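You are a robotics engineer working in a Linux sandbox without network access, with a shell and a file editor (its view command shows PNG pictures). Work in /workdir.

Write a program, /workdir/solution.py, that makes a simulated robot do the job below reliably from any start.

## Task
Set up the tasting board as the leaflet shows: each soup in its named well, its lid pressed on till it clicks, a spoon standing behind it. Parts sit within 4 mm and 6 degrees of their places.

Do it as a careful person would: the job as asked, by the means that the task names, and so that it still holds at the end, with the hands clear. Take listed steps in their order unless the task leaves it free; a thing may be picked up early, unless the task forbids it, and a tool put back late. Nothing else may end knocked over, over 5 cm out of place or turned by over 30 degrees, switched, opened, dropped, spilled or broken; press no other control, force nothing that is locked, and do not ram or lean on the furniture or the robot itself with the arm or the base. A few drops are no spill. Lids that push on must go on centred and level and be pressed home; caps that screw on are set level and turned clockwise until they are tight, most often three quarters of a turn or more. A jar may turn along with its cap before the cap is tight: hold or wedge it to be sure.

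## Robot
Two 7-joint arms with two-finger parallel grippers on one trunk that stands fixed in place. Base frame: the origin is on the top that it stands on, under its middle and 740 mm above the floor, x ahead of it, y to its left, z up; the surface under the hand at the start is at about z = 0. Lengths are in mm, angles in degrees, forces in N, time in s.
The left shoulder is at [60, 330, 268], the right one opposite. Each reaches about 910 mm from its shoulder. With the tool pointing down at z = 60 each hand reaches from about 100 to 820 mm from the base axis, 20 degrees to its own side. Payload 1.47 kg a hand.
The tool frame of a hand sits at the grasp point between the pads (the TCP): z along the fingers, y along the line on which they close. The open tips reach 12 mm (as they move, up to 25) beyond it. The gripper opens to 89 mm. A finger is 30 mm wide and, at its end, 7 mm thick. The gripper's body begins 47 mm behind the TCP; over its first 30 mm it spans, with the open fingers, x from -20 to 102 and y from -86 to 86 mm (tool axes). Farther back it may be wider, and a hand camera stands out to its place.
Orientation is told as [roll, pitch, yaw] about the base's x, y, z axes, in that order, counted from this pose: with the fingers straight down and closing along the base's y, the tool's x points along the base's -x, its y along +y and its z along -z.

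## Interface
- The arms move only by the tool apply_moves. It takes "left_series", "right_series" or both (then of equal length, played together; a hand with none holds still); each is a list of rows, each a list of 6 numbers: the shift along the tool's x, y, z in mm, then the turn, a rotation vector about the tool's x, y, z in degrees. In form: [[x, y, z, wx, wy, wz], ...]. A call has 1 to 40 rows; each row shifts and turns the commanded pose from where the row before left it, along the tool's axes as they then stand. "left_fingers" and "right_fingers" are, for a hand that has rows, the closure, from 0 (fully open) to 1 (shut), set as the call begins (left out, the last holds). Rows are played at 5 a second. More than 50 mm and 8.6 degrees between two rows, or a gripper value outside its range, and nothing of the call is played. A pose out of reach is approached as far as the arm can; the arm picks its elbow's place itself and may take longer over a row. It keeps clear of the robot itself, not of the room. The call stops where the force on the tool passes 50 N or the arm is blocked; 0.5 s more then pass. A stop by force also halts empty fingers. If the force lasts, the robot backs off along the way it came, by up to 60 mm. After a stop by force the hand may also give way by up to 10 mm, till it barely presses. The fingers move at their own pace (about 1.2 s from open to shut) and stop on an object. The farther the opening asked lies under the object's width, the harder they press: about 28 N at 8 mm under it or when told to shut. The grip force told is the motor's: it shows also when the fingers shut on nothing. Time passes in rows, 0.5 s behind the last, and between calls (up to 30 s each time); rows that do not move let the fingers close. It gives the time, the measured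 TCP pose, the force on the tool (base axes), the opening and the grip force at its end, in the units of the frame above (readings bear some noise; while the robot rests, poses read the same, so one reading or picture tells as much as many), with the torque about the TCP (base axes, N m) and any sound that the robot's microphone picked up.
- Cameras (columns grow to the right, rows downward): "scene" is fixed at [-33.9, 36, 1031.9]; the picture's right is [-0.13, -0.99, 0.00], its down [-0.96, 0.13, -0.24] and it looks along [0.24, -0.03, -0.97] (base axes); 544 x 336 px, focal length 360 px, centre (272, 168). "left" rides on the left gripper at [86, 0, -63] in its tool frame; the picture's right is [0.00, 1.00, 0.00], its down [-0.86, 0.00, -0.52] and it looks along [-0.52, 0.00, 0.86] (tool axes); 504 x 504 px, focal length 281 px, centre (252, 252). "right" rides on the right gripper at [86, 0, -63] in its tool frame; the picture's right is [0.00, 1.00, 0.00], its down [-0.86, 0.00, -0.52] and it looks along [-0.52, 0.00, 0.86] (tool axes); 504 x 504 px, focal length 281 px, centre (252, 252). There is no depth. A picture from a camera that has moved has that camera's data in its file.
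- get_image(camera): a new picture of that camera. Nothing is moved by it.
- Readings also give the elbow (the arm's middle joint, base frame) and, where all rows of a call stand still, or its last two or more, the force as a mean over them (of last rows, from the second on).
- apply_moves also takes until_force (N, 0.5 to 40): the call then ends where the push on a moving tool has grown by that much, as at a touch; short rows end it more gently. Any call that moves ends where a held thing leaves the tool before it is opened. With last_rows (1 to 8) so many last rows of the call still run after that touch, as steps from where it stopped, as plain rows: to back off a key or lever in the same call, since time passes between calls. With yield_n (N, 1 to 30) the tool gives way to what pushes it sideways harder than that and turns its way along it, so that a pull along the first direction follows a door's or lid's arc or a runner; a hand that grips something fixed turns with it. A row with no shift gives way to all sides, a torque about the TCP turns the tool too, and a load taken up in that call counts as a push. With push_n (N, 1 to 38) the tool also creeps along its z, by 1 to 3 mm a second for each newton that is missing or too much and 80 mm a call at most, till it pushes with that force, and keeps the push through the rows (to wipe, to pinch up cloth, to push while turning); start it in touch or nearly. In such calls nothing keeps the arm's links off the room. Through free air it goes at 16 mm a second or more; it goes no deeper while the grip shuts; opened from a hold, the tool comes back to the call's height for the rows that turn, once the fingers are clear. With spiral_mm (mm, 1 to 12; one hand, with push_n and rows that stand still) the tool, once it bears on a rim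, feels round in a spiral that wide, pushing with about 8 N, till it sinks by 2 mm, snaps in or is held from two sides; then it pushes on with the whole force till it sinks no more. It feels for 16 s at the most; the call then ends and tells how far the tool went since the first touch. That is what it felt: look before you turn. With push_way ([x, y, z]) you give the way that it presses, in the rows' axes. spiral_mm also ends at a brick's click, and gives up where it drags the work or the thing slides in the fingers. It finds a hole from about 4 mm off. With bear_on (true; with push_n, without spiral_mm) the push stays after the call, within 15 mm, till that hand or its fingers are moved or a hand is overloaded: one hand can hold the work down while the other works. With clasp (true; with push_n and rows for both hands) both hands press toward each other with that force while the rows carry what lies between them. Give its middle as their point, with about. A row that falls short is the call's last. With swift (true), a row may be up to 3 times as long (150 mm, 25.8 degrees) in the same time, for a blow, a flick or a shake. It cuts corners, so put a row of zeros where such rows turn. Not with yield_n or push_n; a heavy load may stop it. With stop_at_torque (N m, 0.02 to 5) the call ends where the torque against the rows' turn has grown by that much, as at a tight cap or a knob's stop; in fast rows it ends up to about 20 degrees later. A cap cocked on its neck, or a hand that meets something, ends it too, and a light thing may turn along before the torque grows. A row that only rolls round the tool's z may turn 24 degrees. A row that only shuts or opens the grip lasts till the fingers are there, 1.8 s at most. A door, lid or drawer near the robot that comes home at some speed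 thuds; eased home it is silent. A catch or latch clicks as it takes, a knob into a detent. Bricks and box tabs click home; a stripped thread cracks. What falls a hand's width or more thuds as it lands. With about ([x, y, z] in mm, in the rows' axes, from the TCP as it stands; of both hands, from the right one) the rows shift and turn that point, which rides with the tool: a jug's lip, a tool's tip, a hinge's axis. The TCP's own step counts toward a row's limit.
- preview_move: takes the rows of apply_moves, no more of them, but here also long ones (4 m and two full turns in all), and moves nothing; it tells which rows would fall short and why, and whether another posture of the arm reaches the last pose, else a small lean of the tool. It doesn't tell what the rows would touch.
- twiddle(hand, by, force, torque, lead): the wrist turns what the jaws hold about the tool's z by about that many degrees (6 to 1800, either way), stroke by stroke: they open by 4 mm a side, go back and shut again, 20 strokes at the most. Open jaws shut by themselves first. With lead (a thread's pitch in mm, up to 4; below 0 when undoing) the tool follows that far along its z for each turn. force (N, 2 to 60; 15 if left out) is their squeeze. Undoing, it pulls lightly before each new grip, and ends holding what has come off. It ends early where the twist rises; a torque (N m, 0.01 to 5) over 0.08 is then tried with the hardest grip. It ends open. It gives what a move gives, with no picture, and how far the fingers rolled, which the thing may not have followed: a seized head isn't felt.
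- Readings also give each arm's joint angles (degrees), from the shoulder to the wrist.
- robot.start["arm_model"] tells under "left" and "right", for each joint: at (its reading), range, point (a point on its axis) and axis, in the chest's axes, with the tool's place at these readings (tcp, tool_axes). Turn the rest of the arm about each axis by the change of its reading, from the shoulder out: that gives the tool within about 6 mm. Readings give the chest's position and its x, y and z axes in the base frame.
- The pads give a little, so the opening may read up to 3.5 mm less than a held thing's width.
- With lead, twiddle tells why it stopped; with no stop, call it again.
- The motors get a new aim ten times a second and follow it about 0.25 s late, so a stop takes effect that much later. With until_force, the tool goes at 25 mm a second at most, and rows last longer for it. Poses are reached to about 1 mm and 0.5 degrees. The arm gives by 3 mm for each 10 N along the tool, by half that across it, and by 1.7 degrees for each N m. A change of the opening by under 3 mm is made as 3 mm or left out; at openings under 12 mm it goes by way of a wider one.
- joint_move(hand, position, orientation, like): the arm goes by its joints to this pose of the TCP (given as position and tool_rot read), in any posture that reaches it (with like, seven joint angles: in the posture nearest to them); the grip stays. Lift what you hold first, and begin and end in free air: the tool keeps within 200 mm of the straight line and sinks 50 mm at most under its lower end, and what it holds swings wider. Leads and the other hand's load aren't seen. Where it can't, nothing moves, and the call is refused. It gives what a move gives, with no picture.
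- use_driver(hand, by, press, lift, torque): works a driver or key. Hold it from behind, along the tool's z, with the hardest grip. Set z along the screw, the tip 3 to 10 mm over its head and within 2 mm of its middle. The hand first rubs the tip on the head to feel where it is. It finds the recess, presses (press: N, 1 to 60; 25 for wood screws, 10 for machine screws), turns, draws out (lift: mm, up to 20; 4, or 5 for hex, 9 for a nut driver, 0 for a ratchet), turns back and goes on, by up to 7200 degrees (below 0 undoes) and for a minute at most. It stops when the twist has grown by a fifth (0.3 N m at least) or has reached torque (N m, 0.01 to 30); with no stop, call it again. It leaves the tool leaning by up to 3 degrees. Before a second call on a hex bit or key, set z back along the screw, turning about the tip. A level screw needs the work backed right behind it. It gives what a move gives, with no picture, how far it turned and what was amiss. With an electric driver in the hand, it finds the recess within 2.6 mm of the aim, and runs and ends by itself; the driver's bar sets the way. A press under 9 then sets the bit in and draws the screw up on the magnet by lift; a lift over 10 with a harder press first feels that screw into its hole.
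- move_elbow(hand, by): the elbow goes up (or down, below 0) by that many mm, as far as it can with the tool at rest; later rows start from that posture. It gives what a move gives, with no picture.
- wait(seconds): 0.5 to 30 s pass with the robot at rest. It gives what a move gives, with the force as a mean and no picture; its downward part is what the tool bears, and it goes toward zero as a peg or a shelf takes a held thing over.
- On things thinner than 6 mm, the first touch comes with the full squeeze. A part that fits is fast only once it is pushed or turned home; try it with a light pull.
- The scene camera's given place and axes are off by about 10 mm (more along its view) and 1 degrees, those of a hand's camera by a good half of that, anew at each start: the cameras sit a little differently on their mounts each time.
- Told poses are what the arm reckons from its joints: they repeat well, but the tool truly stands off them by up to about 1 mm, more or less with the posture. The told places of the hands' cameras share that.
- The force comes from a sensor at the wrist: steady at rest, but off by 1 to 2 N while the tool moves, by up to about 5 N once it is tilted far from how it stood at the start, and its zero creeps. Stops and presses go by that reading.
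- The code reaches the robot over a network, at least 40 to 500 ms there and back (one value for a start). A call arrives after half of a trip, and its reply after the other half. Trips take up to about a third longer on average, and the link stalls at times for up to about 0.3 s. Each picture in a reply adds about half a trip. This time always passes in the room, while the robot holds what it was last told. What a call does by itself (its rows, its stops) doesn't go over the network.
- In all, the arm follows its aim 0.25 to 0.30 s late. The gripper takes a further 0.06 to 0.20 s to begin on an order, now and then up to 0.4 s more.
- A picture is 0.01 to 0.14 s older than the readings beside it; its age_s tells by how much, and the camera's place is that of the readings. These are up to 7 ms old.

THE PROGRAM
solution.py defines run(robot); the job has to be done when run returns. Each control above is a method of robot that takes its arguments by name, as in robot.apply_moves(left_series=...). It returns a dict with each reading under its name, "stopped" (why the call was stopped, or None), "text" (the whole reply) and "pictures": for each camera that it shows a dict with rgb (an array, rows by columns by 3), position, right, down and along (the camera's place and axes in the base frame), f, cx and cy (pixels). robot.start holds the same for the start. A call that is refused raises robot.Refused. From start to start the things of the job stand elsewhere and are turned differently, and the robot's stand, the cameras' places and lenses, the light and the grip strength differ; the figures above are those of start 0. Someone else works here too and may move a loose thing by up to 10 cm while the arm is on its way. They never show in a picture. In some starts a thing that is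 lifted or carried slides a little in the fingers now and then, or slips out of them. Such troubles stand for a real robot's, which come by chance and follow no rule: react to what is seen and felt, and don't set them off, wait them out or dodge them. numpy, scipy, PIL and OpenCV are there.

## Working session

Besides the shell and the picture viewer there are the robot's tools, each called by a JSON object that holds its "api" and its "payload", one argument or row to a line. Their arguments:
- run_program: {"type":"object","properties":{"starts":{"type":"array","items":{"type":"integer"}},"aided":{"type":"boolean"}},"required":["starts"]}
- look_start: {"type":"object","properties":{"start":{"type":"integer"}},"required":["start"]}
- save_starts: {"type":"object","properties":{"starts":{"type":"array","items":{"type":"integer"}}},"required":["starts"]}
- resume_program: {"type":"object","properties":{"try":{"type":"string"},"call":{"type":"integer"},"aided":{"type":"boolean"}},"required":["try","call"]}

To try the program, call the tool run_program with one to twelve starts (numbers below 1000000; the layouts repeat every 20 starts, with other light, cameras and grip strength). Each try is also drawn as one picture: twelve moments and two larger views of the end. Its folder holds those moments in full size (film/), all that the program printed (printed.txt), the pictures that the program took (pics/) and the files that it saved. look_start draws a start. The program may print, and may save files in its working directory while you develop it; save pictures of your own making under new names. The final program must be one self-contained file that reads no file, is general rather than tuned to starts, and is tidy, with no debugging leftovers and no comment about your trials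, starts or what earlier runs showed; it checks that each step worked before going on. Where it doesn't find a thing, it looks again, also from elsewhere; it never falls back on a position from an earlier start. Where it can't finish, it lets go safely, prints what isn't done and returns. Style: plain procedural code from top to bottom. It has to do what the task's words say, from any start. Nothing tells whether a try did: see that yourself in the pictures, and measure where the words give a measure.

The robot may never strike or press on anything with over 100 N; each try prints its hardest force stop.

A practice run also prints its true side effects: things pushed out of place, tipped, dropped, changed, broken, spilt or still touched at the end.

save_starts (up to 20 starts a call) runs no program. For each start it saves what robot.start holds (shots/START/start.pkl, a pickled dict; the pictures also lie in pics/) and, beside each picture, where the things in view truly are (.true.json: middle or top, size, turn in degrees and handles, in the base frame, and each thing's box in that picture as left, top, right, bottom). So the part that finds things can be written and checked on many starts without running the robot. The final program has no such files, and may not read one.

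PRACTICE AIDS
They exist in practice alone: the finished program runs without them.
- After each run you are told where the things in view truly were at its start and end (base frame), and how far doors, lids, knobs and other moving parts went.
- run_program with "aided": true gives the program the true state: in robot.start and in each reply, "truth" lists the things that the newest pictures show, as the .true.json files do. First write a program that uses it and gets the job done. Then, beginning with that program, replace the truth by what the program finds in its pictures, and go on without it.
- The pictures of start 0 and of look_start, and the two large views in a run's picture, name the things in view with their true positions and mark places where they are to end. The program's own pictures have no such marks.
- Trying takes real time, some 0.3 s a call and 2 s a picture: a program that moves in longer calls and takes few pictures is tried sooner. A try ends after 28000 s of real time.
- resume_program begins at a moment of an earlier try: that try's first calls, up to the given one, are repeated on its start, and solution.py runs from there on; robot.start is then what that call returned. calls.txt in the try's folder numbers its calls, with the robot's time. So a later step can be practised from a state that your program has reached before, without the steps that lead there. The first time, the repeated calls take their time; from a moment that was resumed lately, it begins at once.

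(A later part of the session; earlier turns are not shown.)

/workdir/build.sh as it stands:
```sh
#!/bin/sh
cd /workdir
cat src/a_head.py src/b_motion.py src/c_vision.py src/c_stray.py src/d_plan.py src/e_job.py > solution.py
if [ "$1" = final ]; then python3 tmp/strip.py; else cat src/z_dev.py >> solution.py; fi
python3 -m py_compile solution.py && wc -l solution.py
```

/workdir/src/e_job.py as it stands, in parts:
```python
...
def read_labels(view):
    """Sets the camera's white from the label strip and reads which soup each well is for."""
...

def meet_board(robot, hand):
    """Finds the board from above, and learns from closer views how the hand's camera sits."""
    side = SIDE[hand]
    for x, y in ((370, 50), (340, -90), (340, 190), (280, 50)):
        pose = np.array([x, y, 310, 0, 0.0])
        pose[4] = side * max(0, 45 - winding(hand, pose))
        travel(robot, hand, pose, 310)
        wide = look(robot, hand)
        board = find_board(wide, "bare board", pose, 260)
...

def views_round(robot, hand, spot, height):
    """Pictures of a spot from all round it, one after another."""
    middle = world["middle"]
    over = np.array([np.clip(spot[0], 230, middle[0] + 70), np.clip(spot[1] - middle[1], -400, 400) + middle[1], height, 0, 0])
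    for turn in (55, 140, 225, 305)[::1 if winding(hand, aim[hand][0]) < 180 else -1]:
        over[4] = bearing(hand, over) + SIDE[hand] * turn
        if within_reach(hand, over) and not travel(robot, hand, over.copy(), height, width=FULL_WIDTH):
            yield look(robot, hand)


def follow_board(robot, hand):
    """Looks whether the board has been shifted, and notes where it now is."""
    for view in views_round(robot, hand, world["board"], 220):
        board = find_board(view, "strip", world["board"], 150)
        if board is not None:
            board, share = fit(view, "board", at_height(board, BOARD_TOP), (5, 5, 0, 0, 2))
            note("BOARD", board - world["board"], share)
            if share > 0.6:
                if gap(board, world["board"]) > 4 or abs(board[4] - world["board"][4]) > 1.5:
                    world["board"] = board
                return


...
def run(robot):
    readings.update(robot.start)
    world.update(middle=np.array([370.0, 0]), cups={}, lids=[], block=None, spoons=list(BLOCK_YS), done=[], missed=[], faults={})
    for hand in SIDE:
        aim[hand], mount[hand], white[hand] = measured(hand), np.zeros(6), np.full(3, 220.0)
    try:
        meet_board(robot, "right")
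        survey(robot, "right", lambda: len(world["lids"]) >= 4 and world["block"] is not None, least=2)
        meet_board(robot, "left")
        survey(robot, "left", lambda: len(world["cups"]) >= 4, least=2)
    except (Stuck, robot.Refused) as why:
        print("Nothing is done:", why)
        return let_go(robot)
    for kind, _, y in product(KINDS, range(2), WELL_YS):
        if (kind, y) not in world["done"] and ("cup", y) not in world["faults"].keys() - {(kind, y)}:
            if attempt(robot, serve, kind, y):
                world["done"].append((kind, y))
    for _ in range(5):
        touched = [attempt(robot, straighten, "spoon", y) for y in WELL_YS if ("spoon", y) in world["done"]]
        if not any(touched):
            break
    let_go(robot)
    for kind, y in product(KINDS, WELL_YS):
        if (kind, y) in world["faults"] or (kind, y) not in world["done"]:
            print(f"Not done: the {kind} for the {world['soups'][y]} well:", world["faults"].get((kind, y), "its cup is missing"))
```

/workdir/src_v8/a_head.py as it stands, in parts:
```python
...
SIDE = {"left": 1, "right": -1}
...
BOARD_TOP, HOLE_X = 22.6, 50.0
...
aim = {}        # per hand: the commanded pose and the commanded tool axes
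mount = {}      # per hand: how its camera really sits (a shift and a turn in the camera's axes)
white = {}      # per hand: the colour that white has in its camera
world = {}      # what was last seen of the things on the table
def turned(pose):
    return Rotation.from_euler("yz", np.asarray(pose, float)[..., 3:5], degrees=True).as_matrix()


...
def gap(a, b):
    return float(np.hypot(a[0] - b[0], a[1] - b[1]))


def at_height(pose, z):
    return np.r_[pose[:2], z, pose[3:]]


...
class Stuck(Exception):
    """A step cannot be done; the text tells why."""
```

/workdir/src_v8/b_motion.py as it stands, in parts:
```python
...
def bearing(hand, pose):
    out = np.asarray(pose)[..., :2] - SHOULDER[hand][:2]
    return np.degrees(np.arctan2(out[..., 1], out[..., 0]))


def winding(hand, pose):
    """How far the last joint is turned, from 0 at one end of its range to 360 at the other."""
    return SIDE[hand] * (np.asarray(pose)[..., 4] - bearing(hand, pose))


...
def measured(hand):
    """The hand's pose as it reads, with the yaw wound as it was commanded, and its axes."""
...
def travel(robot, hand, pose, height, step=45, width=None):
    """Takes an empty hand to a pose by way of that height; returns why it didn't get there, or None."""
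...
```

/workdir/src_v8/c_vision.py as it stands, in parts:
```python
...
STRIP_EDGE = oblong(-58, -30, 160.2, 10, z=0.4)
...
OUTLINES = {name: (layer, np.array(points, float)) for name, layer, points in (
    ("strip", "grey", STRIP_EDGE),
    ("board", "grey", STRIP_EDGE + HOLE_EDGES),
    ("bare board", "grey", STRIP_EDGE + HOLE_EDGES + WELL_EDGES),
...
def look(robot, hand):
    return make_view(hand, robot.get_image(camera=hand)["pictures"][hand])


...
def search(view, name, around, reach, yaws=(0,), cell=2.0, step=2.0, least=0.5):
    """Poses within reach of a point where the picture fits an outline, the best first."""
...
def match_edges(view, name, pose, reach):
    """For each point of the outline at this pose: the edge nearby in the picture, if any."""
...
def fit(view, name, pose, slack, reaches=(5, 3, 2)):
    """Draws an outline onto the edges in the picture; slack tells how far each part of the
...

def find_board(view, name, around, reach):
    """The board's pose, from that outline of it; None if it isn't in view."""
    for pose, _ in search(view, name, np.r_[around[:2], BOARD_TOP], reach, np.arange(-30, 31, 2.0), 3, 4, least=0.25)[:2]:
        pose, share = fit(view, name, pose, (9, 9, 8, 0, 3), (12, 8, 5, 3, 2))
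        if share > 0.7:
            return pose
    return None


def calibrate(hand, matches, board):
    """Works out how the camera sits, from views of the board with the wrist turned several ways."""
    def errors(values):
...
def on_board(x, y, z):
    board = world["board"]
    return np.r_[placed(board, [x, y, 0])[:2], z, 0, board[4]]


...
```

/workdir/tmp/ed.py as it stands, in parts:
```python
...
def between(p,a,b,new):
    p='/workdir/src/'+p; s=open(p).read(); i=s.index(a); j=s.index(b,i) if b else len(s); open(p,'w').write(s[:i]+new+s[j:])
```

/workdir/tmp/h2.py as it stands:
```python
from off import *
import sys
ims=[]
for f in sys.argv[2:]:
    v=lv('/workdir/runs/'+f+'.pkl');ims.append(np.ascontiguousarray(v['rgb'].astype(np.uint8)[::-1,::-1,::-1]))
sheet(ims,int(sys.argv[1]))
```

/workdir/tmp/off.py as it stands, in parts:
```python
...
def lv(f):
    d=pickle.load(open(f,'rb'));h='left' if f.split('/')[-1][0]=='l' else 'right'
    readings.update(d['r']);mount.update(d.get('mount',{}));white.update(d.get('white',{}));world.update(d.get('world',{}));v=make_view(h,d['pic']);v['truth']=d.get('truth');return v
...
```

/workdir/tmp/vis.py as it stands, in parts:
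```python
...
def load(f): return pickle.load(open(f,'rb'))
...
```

```bash
cd /workdir/tmp && python3 h2.py 3 051_start83/l018 051_start83/l020 051_start83/l022 051_start83/l024 051_start83/l026 051_start83/l028; cat > t83.py <<'EOF'
from off import *
for n in (18,20,22,24,26,28,30):
    v=lv(f'/workdir/runs/051_start83/l{n:03d}.pkl')
    print(n, mount['left'], world['board'], v['f'])
    for pose, sc in search(v, "bare board", np.r_[world['board'][:2], BOARD_TOP], 30, np.arange(-30, 31, 2.0), 3, 4, least=0.25)[:2]:
        p2, share = fit(v, "bare board", pose, (9, 9, 8, 0, 3), (12, 8, 5, 3, 2))
        print('   ',pose,sc,p2,share)
EOF
python3 t83.py
```

```text
18 [0. 0. 0. 0. 0. 0.] [318.39  -6.93  22.6    0.     0.01] 280.6
    [327.39  -9.93  22.6    0.     2.  ] 0.6667872 [326.56  -6.27   8.74   0.     0.58] 1.0
20 [  0.02   2.98 -13.61  -0.29  -0.17  -0.1 ] [323.14  72.24  22.6    0.     0.6 ] 280.6
    [323.14  72.24  22.6    0.     0.  ] 0.69015044 [323.55  72.66  22.39   0.     0.58] 0.7204301075268817
    [323.14  42.24  22.6    0.     0.  ] 0.26766127 [323.7   41.98  23.7    0.     0.59] 0.2807017543859649
22 [ -0.53   0.68 -14.92  -0.41  -0.29   0.06] [321.31  71.42  22.6    0.     0.39] 280.6
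    [318.31  77.42  22.6    0.    -2.  ] 0.45847794 [318.82  75.86  22.71   0.     0.39] 0.6293706293706294
24 [ -0.53   0.68 -14.92  -0.41  -0.29   0.06] [321.31  71.42  22.6    0.     0.39] 280.6
    [312.31  74.42  22.6    0.     0.  ] 0.5313906 [314.29  74.11  22.72   0.     0.43] 0.6848484848484848
    [312.31  44.42  22.6    0.     0.  ] 0.25712726 [314.88  37.19  23.49   0.     0.45] 0.34532374100719426
26 [ -0.53   0.68 -14.92  -0.41  -0.29   0.06] [321.31  71.42  22.6    0.     0.39] 280.6
    [321.31  74.42  22.6    0.     0.  ] 0.5087914 [320.92  74.07  22.24   0.     0.43] 0.6666666666666666
28 [ -0.53   0.68 -14.92  -0.41  -0.29   0.06] [321.31  71.42  22.6    0.     0.39] 280.6
    [315.31  77.42  22.6    0.     0.  ] 0.4273617 [316.23  75.7   22.75   0.     0.44] 0.6312056737588653
30 [ -0.53   0.68 -14.92  -0.41  -0.29   0.06] [321.31  71.42  22.6    0.     0.39] 280.6
    [312.31  71.42  22.6    0.     0.  ] 0.6738988 [313.9   71.63  22.68   0.     0.4 ] 0.7287234042553191
```

View /workdir/tmp/a.png

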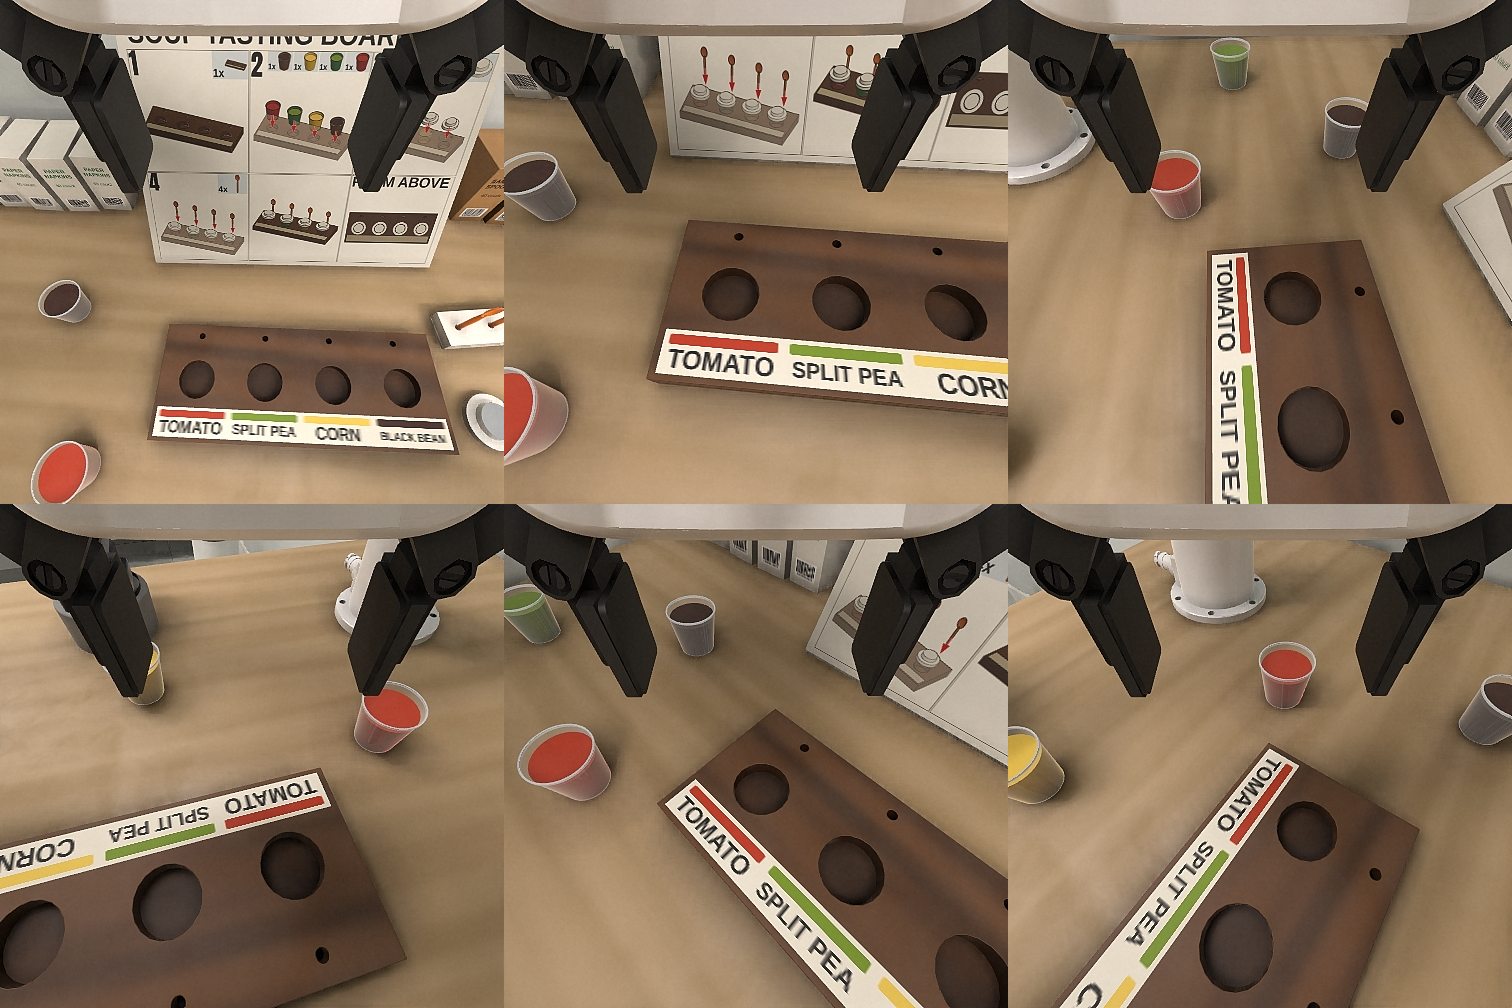

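```bash
cd /workdir/tmp && cat > t84.py <<'EOF'
from off import *
import re
out=[]
for run in sorted(glob.glob('/workdir/runs/05[01]_*')+glob.glob('/workdir/runs/049_*')):
    fs=sorted(glob.glob(run+'/[lr]0[0-4]*.pkl'), key=lambda f:f[-7:])
    seen=set(); row=[]
    for f in fs:
        d=pickle.load(open(f,'rb'))
        if d['tag'][0]!='meet_board': continue
        h=d['tag'][1]; v=lv(f)
        first=h not in seen; seen.add(h)
        around=measured(h)[0] if first else world['board']
        aim.clear()
        c=[fit(v,"bare board",p,(9,9,8,0,3),(12,8,5,3,2)) for p,_ in search(v,"bare board",np.r_[around[:2],BOARD_TOP],260 if first else 30,np.arange(-30,31,2.0),3,4,least=0.25)[:4 if first else 2]]
        row.append(('W('+' '.join('%d'%(100*s) for _,s in c)+')') if first else '%d'%(100*max([s for _,s in c]+[0])))
    print(run[-7:],' '.join(row), mount['left'][:3].round(), mount['right'][:3].round())
EOF
python3 t84.py
```

```text
start52 W(100 70 71 58) 100 100 97 W(100 70 70 48) 100 100 98 [-8. -3. -7.] [ 0.  2. -1.]
start55 W(100 70 82 48) 100 98 98 W(100 70 91 47) 100 100 98 [ 6.  4. 11.] [-1.  6. -8.]
start56 W(92 62 62 43) 95 97 100 W(100 70 70 55) 100 100 97 [-4.  4.  4.] [ 2.  3. -8.]
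start57 W(100 73 69 65) 100 99 99 W(100 74 69 65) 100 99 94 [ 0. -1. 11.] [ 2. 12.  0.]
start58 W(100 69 69 54) 100 100 98 W(100 69 70 55) 100 100 98 [ -3.   3. -18.] [-1.  0. -8.]
start59 W(100 69 69 50) 100 100 98 W(100 69 70 50) 100 99 94 [-3. -4.  5.] [-1.  4. 10.]
start60 W(100 69 78 70) 100 100 98 W(99 69 76 46) 100 100 99 [-3. -4. -1.] [ 1. -1.  2.]
start61 W(100 69 72 58) 100 100 100 W(100 69 72 46) 100 100 96 [ 1. -4. -1.] [ 3. -0. -7.]
start62 W(100 70 70 51) 100 98 99 W(100 69 71 49) 100 100 98 [ 8. -4. -2.] [ 7. -3.  5.]
start63 W(100 69 78 46) 100 99 97 W(100 69 78 48) 97 100 98 [3. 6. 5.] [10.  2. -4.]
start55 W(100 70 81 47) 100 100 96 W(100 69 91 46) 100 100 99 [ 6.  4. 11.] [-1.  6. -8.]
start64 W(100 70 70 49) 100 98 97 W(100 69 70 48) 99 99 98 [1. 4. 2.] [0. 1. 1.]
start65 W(100 69 71 49) 100 100 99 W(100 69 71 49) 100 99 95 [-3. -3. -1.] [ 3. -0. -0.]
start66 W(100 71 70 56) 100 99 97 W(100 71 70 54) 99 100 98 [ 2. -7.  2.] [2. 3. 7.]
start67 W(100 69 72 50) 100 100 99 W(100 70 75 47) 100 100 98 [3. 5. 5.] [-7. -4. -5.]
start68 W(100 70 71 54) 100 99 97 W(100 71 71 48) 100 100 97 [ 1. -7. -5.] [ 8.  2. -1.]
start69 W(100 69 70 53) 100 100 98 W(100 69 70 53) 100 100 97 [ 2. -6.  2.] [ 4. -1. -1.]
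start70 W(100 74 69 65) 100 100 98 W(100 75 69 66) 100 100 97 [-0.  3. -4.] [-3.  0.  0.]
start71 W(100 71 71 50) 100 100 98 W(100 70 73 48) 100 100 93 [-1.  9. 14.] [ -1.   1. -12.]
start72 W(100 73 70 46) 100 99 97 W(100 72 72 51) 100 100 93 [ 2. -5. 12.] [-9.  5.  5.]
start73 W(100 71 87 48) 100 100 100 W(100 85 71 48) 99 100 98 [ 0.  2. 11.] [ 7.  4. 12.]
start74 W(100 69 69 49) 96 100 98 W(100 70 69 52) 100 100 99 [-1. -3. -6.] [-0. -4.  3.]
start75 W(100 82 70 47) 100 100 98 W(100 69 83 46) 100 100 99 [ 3. -3. -2.] [-3. -1. -6.]
start76 W(100 70 71 54) 100 100 98 W(100 70 70 52) 100 100 95 [ 2.  1. -5.] [-0.  2. -3.]
start77 W(100 70 69 58) 100 100 98 W(100 69 74 65) 96 100 96 [ 1.  1. -0.] [  1.  -4. -15.]
start78 W(100 69 70 56) 98 100 99 W(100 69 72 63) 100 100 98 [ 3.  1. -3.] [ 3.  3. -1.]
start79 W(100 70 69 50) 100 100 98 W(100 69 70 51) 100 100 96 [ 1. -3. -7.] [-3.  3.  9.]
start80 W(100 69 79 72) 99 98 98 W(100 69 76 47) 99 100 98 [-0. -0. -2.] [ 4. -2.  7.]
start81 W(100 69 72 46) 100 100 98 W(95 65 70 58) 94 97 98 [ 1.  0. -1.] [ 2. -5. -2.]
start82 W(100 70 70 50) 100 100 99 W(100 71 70 50) 100 100 100 [  4.  -2. -15.] [-4.  4. -1.]
start83 W(100 70 75 50) 100 100 100 W(70 100 74 46) 72 62 68 66 63 72 [ -1.   1. -15.] [-6. -2. -0.]
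start88 W(100 71 70 48) 100 100 99 W(100 72 70 48) 100 100 97 [ 4. -1. -0.] [-2.  3. -6.]
```

```bash
cd /workdir && python3 - <<'EOF'
import sys
sys.path.insert(0,'tmp'); from ed import *
between('c_vision.py', 'def find_board(', 'def calibrate(', '''def find_board(view, name, around, reach, least):
    """The board's pose, from that outline of it; None if less than that share of it shows. The
    wells are all alike, so a pose that is one well off also fits, but less well."""
    found = search(view, name, np.r_[around[:2], BOARD_TOP], reach, np.arange(-30, 31, 2.0), 3, 4, least=0.25)
    fits = [fit(view, name, pose, (9, 9, 8, 0, 3), (12, 8, 5, 3, 2)) for pose, _ in found[:4]]
    pose, share = max(fits + [(None, 0)], key=lambda result: result[1])
    return pose if share > least else None


''')
EOF
cd tmp && cat > t85.py <<'EOF'
from off import *
for run in sorted(glob.glob('/workdir/runs/05[01]_*')+glob.glob('/workdir/runs/04[239]_*')):
    L=open(run+'/log.txt').read().split('\n')
    row=[]
    for i,l in enumerate(L):
        if '# BOARD' in l:
            w=L[i-1].split()
            f=f"{run}/{w[1]}{int(w[0]):03d}.pkl"
            v=lv(f); aim.clear()
            found = search(v, "board", np.r_[world['board'][:2], BOARD_TOP], 150, np.arange(-30, 31, 2.0), 3, 4, least=0.25)
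            fits = [fit(v, "board", pose, (9, 9, 8, 0, 3), (12, 8, 5, 3, 2)) for pose, _ in found[:4]]
            row.append('['+' '.join('%d@%d'%(100*s,gap(p,world['board'])) for p,s in fits)+']')
    if row: print(run[-11:],' '.join(row[:4]))
EOF
python3 t85.py
```

```text
042_start42 [94@1 66@78 66@81 54@38] [94@0 66@79 64@80 51@38] [82@0 58@79 72@80 18@129]
042_start43 [90@2 59@81 81@78 57@41]
042_start44 [100@0 69@79 74@80 50@38] [100@2 73@77 70@82 53@42] [100@0 72@80 68@79 50@43] [98@1 71@78 69@81 52@42]
043_start46 [100@0 66@79 71@79 54@40] [100@0 66@80 72@79 55@40] [100@2 75@82 73@77 53@39]
043_start48 [86@1 56@80 76@79 39@102] [99@0 65@80 74@79 50@36]
043_start50 [97@1 71@81 71@78 52@39]
043_start52 [100@0 67@80 72@79 50@42] [100@0 66@80 91@79 50@27] [99@2 73@81 72@78 53@38] [99@2 72@81 71@78 52@38]
043_start53 [100@0 79@80 66@79 58@40]
049_start52 [95@2 69@81 68@78 49@35]
049_start55 [93@1 66@78 63@81 53@42] [85@0 56@80 75@79 45@94] [85@0 56@79 75@80 30@142] [85@1 55@78 80@81 13@146]
049_start56 [97@0 61@80 89@79 52@35] [96@0 57@80 86@78 30@143]
049_start58 [98@0 64@80 87@79 52@41] [97@1 64@80 87@78 51@41] [100@2 73@79 66@80 54@41]
049_start62 [96@2 70@79 70@80 53@39] [96@2 70@81 71@78 52@39]
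049_start63 [96@0 66@79 86@80 44@128] [100@0 66@79 90@80 44@128] [92@1 64@81 68@78 55@58] [86@2 55@82 78@77 52@42]
050_start64 [100@0 68@79 62@79 50@43] [83@0 56@79 61@80 56@18] [88@1 62@79 57@80 50@37] [80@1 32@126 27@24 69@79]
050_start65 [99@0 73@79 90@80 54@40]
050_start69 [100@0 68@80 91@80 35@123] [100@0 69@79 91@80 58@40] [100@0 67@79 76@80 32@23] [100@0 66@80 77@79 52@30]
```

```bash
cd /workdir && python3 - <<'EOF'
import sys
sys.path.insert(0,'tmp'); from ed import *
between('c_vision.py', 'def find_board(', 'def calibrate(', '''def find_board(view, name, around, reach):
    """The board's pose, from that outline of it; None if it isn't in view. The wells are all
    alike, so a pose that is one well off fits too, only less well."""
    around = at_height(around, BOARD_TOP)
    poses = [pose for pose, _ in search(view, name, around, reach, np.arange(-30, 31, 2.0), 3, 4, least=0.25)[:4]]
    fits = [fit(view, name, pose, (9, 9, 8, 0, 3), (12, 8, 5, 3, 2)) for pose in poses + [around]]
    pose, share = max(fits, key=lambda result: result[1])
    return pose if share > 0.77 else None


''')
sub('c_vision.py', '''    ("strip", "grey", STRIP_EDGE),
''', '')
sub('e_job.py', 'find_board(view, "strip", world["board"], 150)', 'find_board(view, "board", world["board"], 150)')
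between('e_job.py', 'def meet_board(', 'def views_round(', '''def study_board(robot, hand, wide, board):
    """Learns from closer views of the board how the hand's camera sits, and reads the labels.
    Tells whether it could."""
    matches = [(wide, match_edges(wide, "bare board", board, 2))]
    world["board"] = calibrate(hand, matches, board)
    for wound in (50, 130, 210, 90, 170, 250):
        yaw = bearing(hand, world["board"]) + SIDE[hand] * wound
        pose = np.r_[on_board(-30, SIDE[hand] * 20, 0)[:2] + 40 * turned([0, 0, 0, 0, yaw])[:2, 0], 140, 0, yaw]
        travel(robot, hand, pose, 140)
        view = look(robot, hand)
        board = find_board(view, "bare board", world["board"], 30)
        if board is not None:
            matches.append((view, match_edges(view, "bare board", board, 2)))
            world["board"] = calibrate(hand, matches, board)
        if len(matches) >= 4:
            for view, _ in matches[::-1]:
                read_labels(view)
            if "soups" in world:
                return True
    return False


def meet_board(robot, hand):
    """Finds the board and the leaflet from above, trying one place after another."""
    for x, y in ((370, 50), (340, -90), (340, 190), (280, 50)):
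        pose = np.array([x, y, 310, 0, 0.0])
        pose[4] = SIDE[hand] * max(0, 45 - winding(hand, pose))
        travel(robot, hand, pose, 310)
        mount[hand], wide = np.zeros(6), look(robot, hand)
        board = find_board(wide, "bare board", pose, 260)
        if board is not None and "soups" not in world:
            world["middle"] = board[:2]
        if board is not None and study_board(robot, hand, wide, board):
            break
    else:
        raise Stuck("the board and its labels cannot be made out")
    world.setdefault("leaflet", on_board(120, 0, 0))
    for pose, _ in search(wide, "leaflet", world["leaflet"], 90, np.arange(-16, 17, 2.0), 3, 6, least=0.9)[:1]:
        world["leaflet"] = pose


''')
sub('e_job.py', "aim[hand], mount[hand], white[hand] = measured(hand), np.zeros(6), np.full(3, 220.0)", "aim[hand], white[hand] = measured(hand), np.full(3, 220.0)")
EOF
grep -n "mount" src/*.py | grep -v z_dev | grep -v dev; ./build.sh
```

```text
src/a_head.py:58:mount = {}      # per hand: how its camera really sits (a shift and a turn in the camera's axes)
src/c_vision.py:106:    fix = mount[view["hand"]] if fix is None else fix
src/c_vision.py:253:    first = np.r_[mount[hand], board[[0, 1, 4]], np.zeros(3 * len(matches))]
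src/c_vision.py:255:    mount[hand] = values[:6]
src/e_job.py:43:        mount[hand], wide = np.zeros(6), look(robot, hand)
1570 solution.py
```

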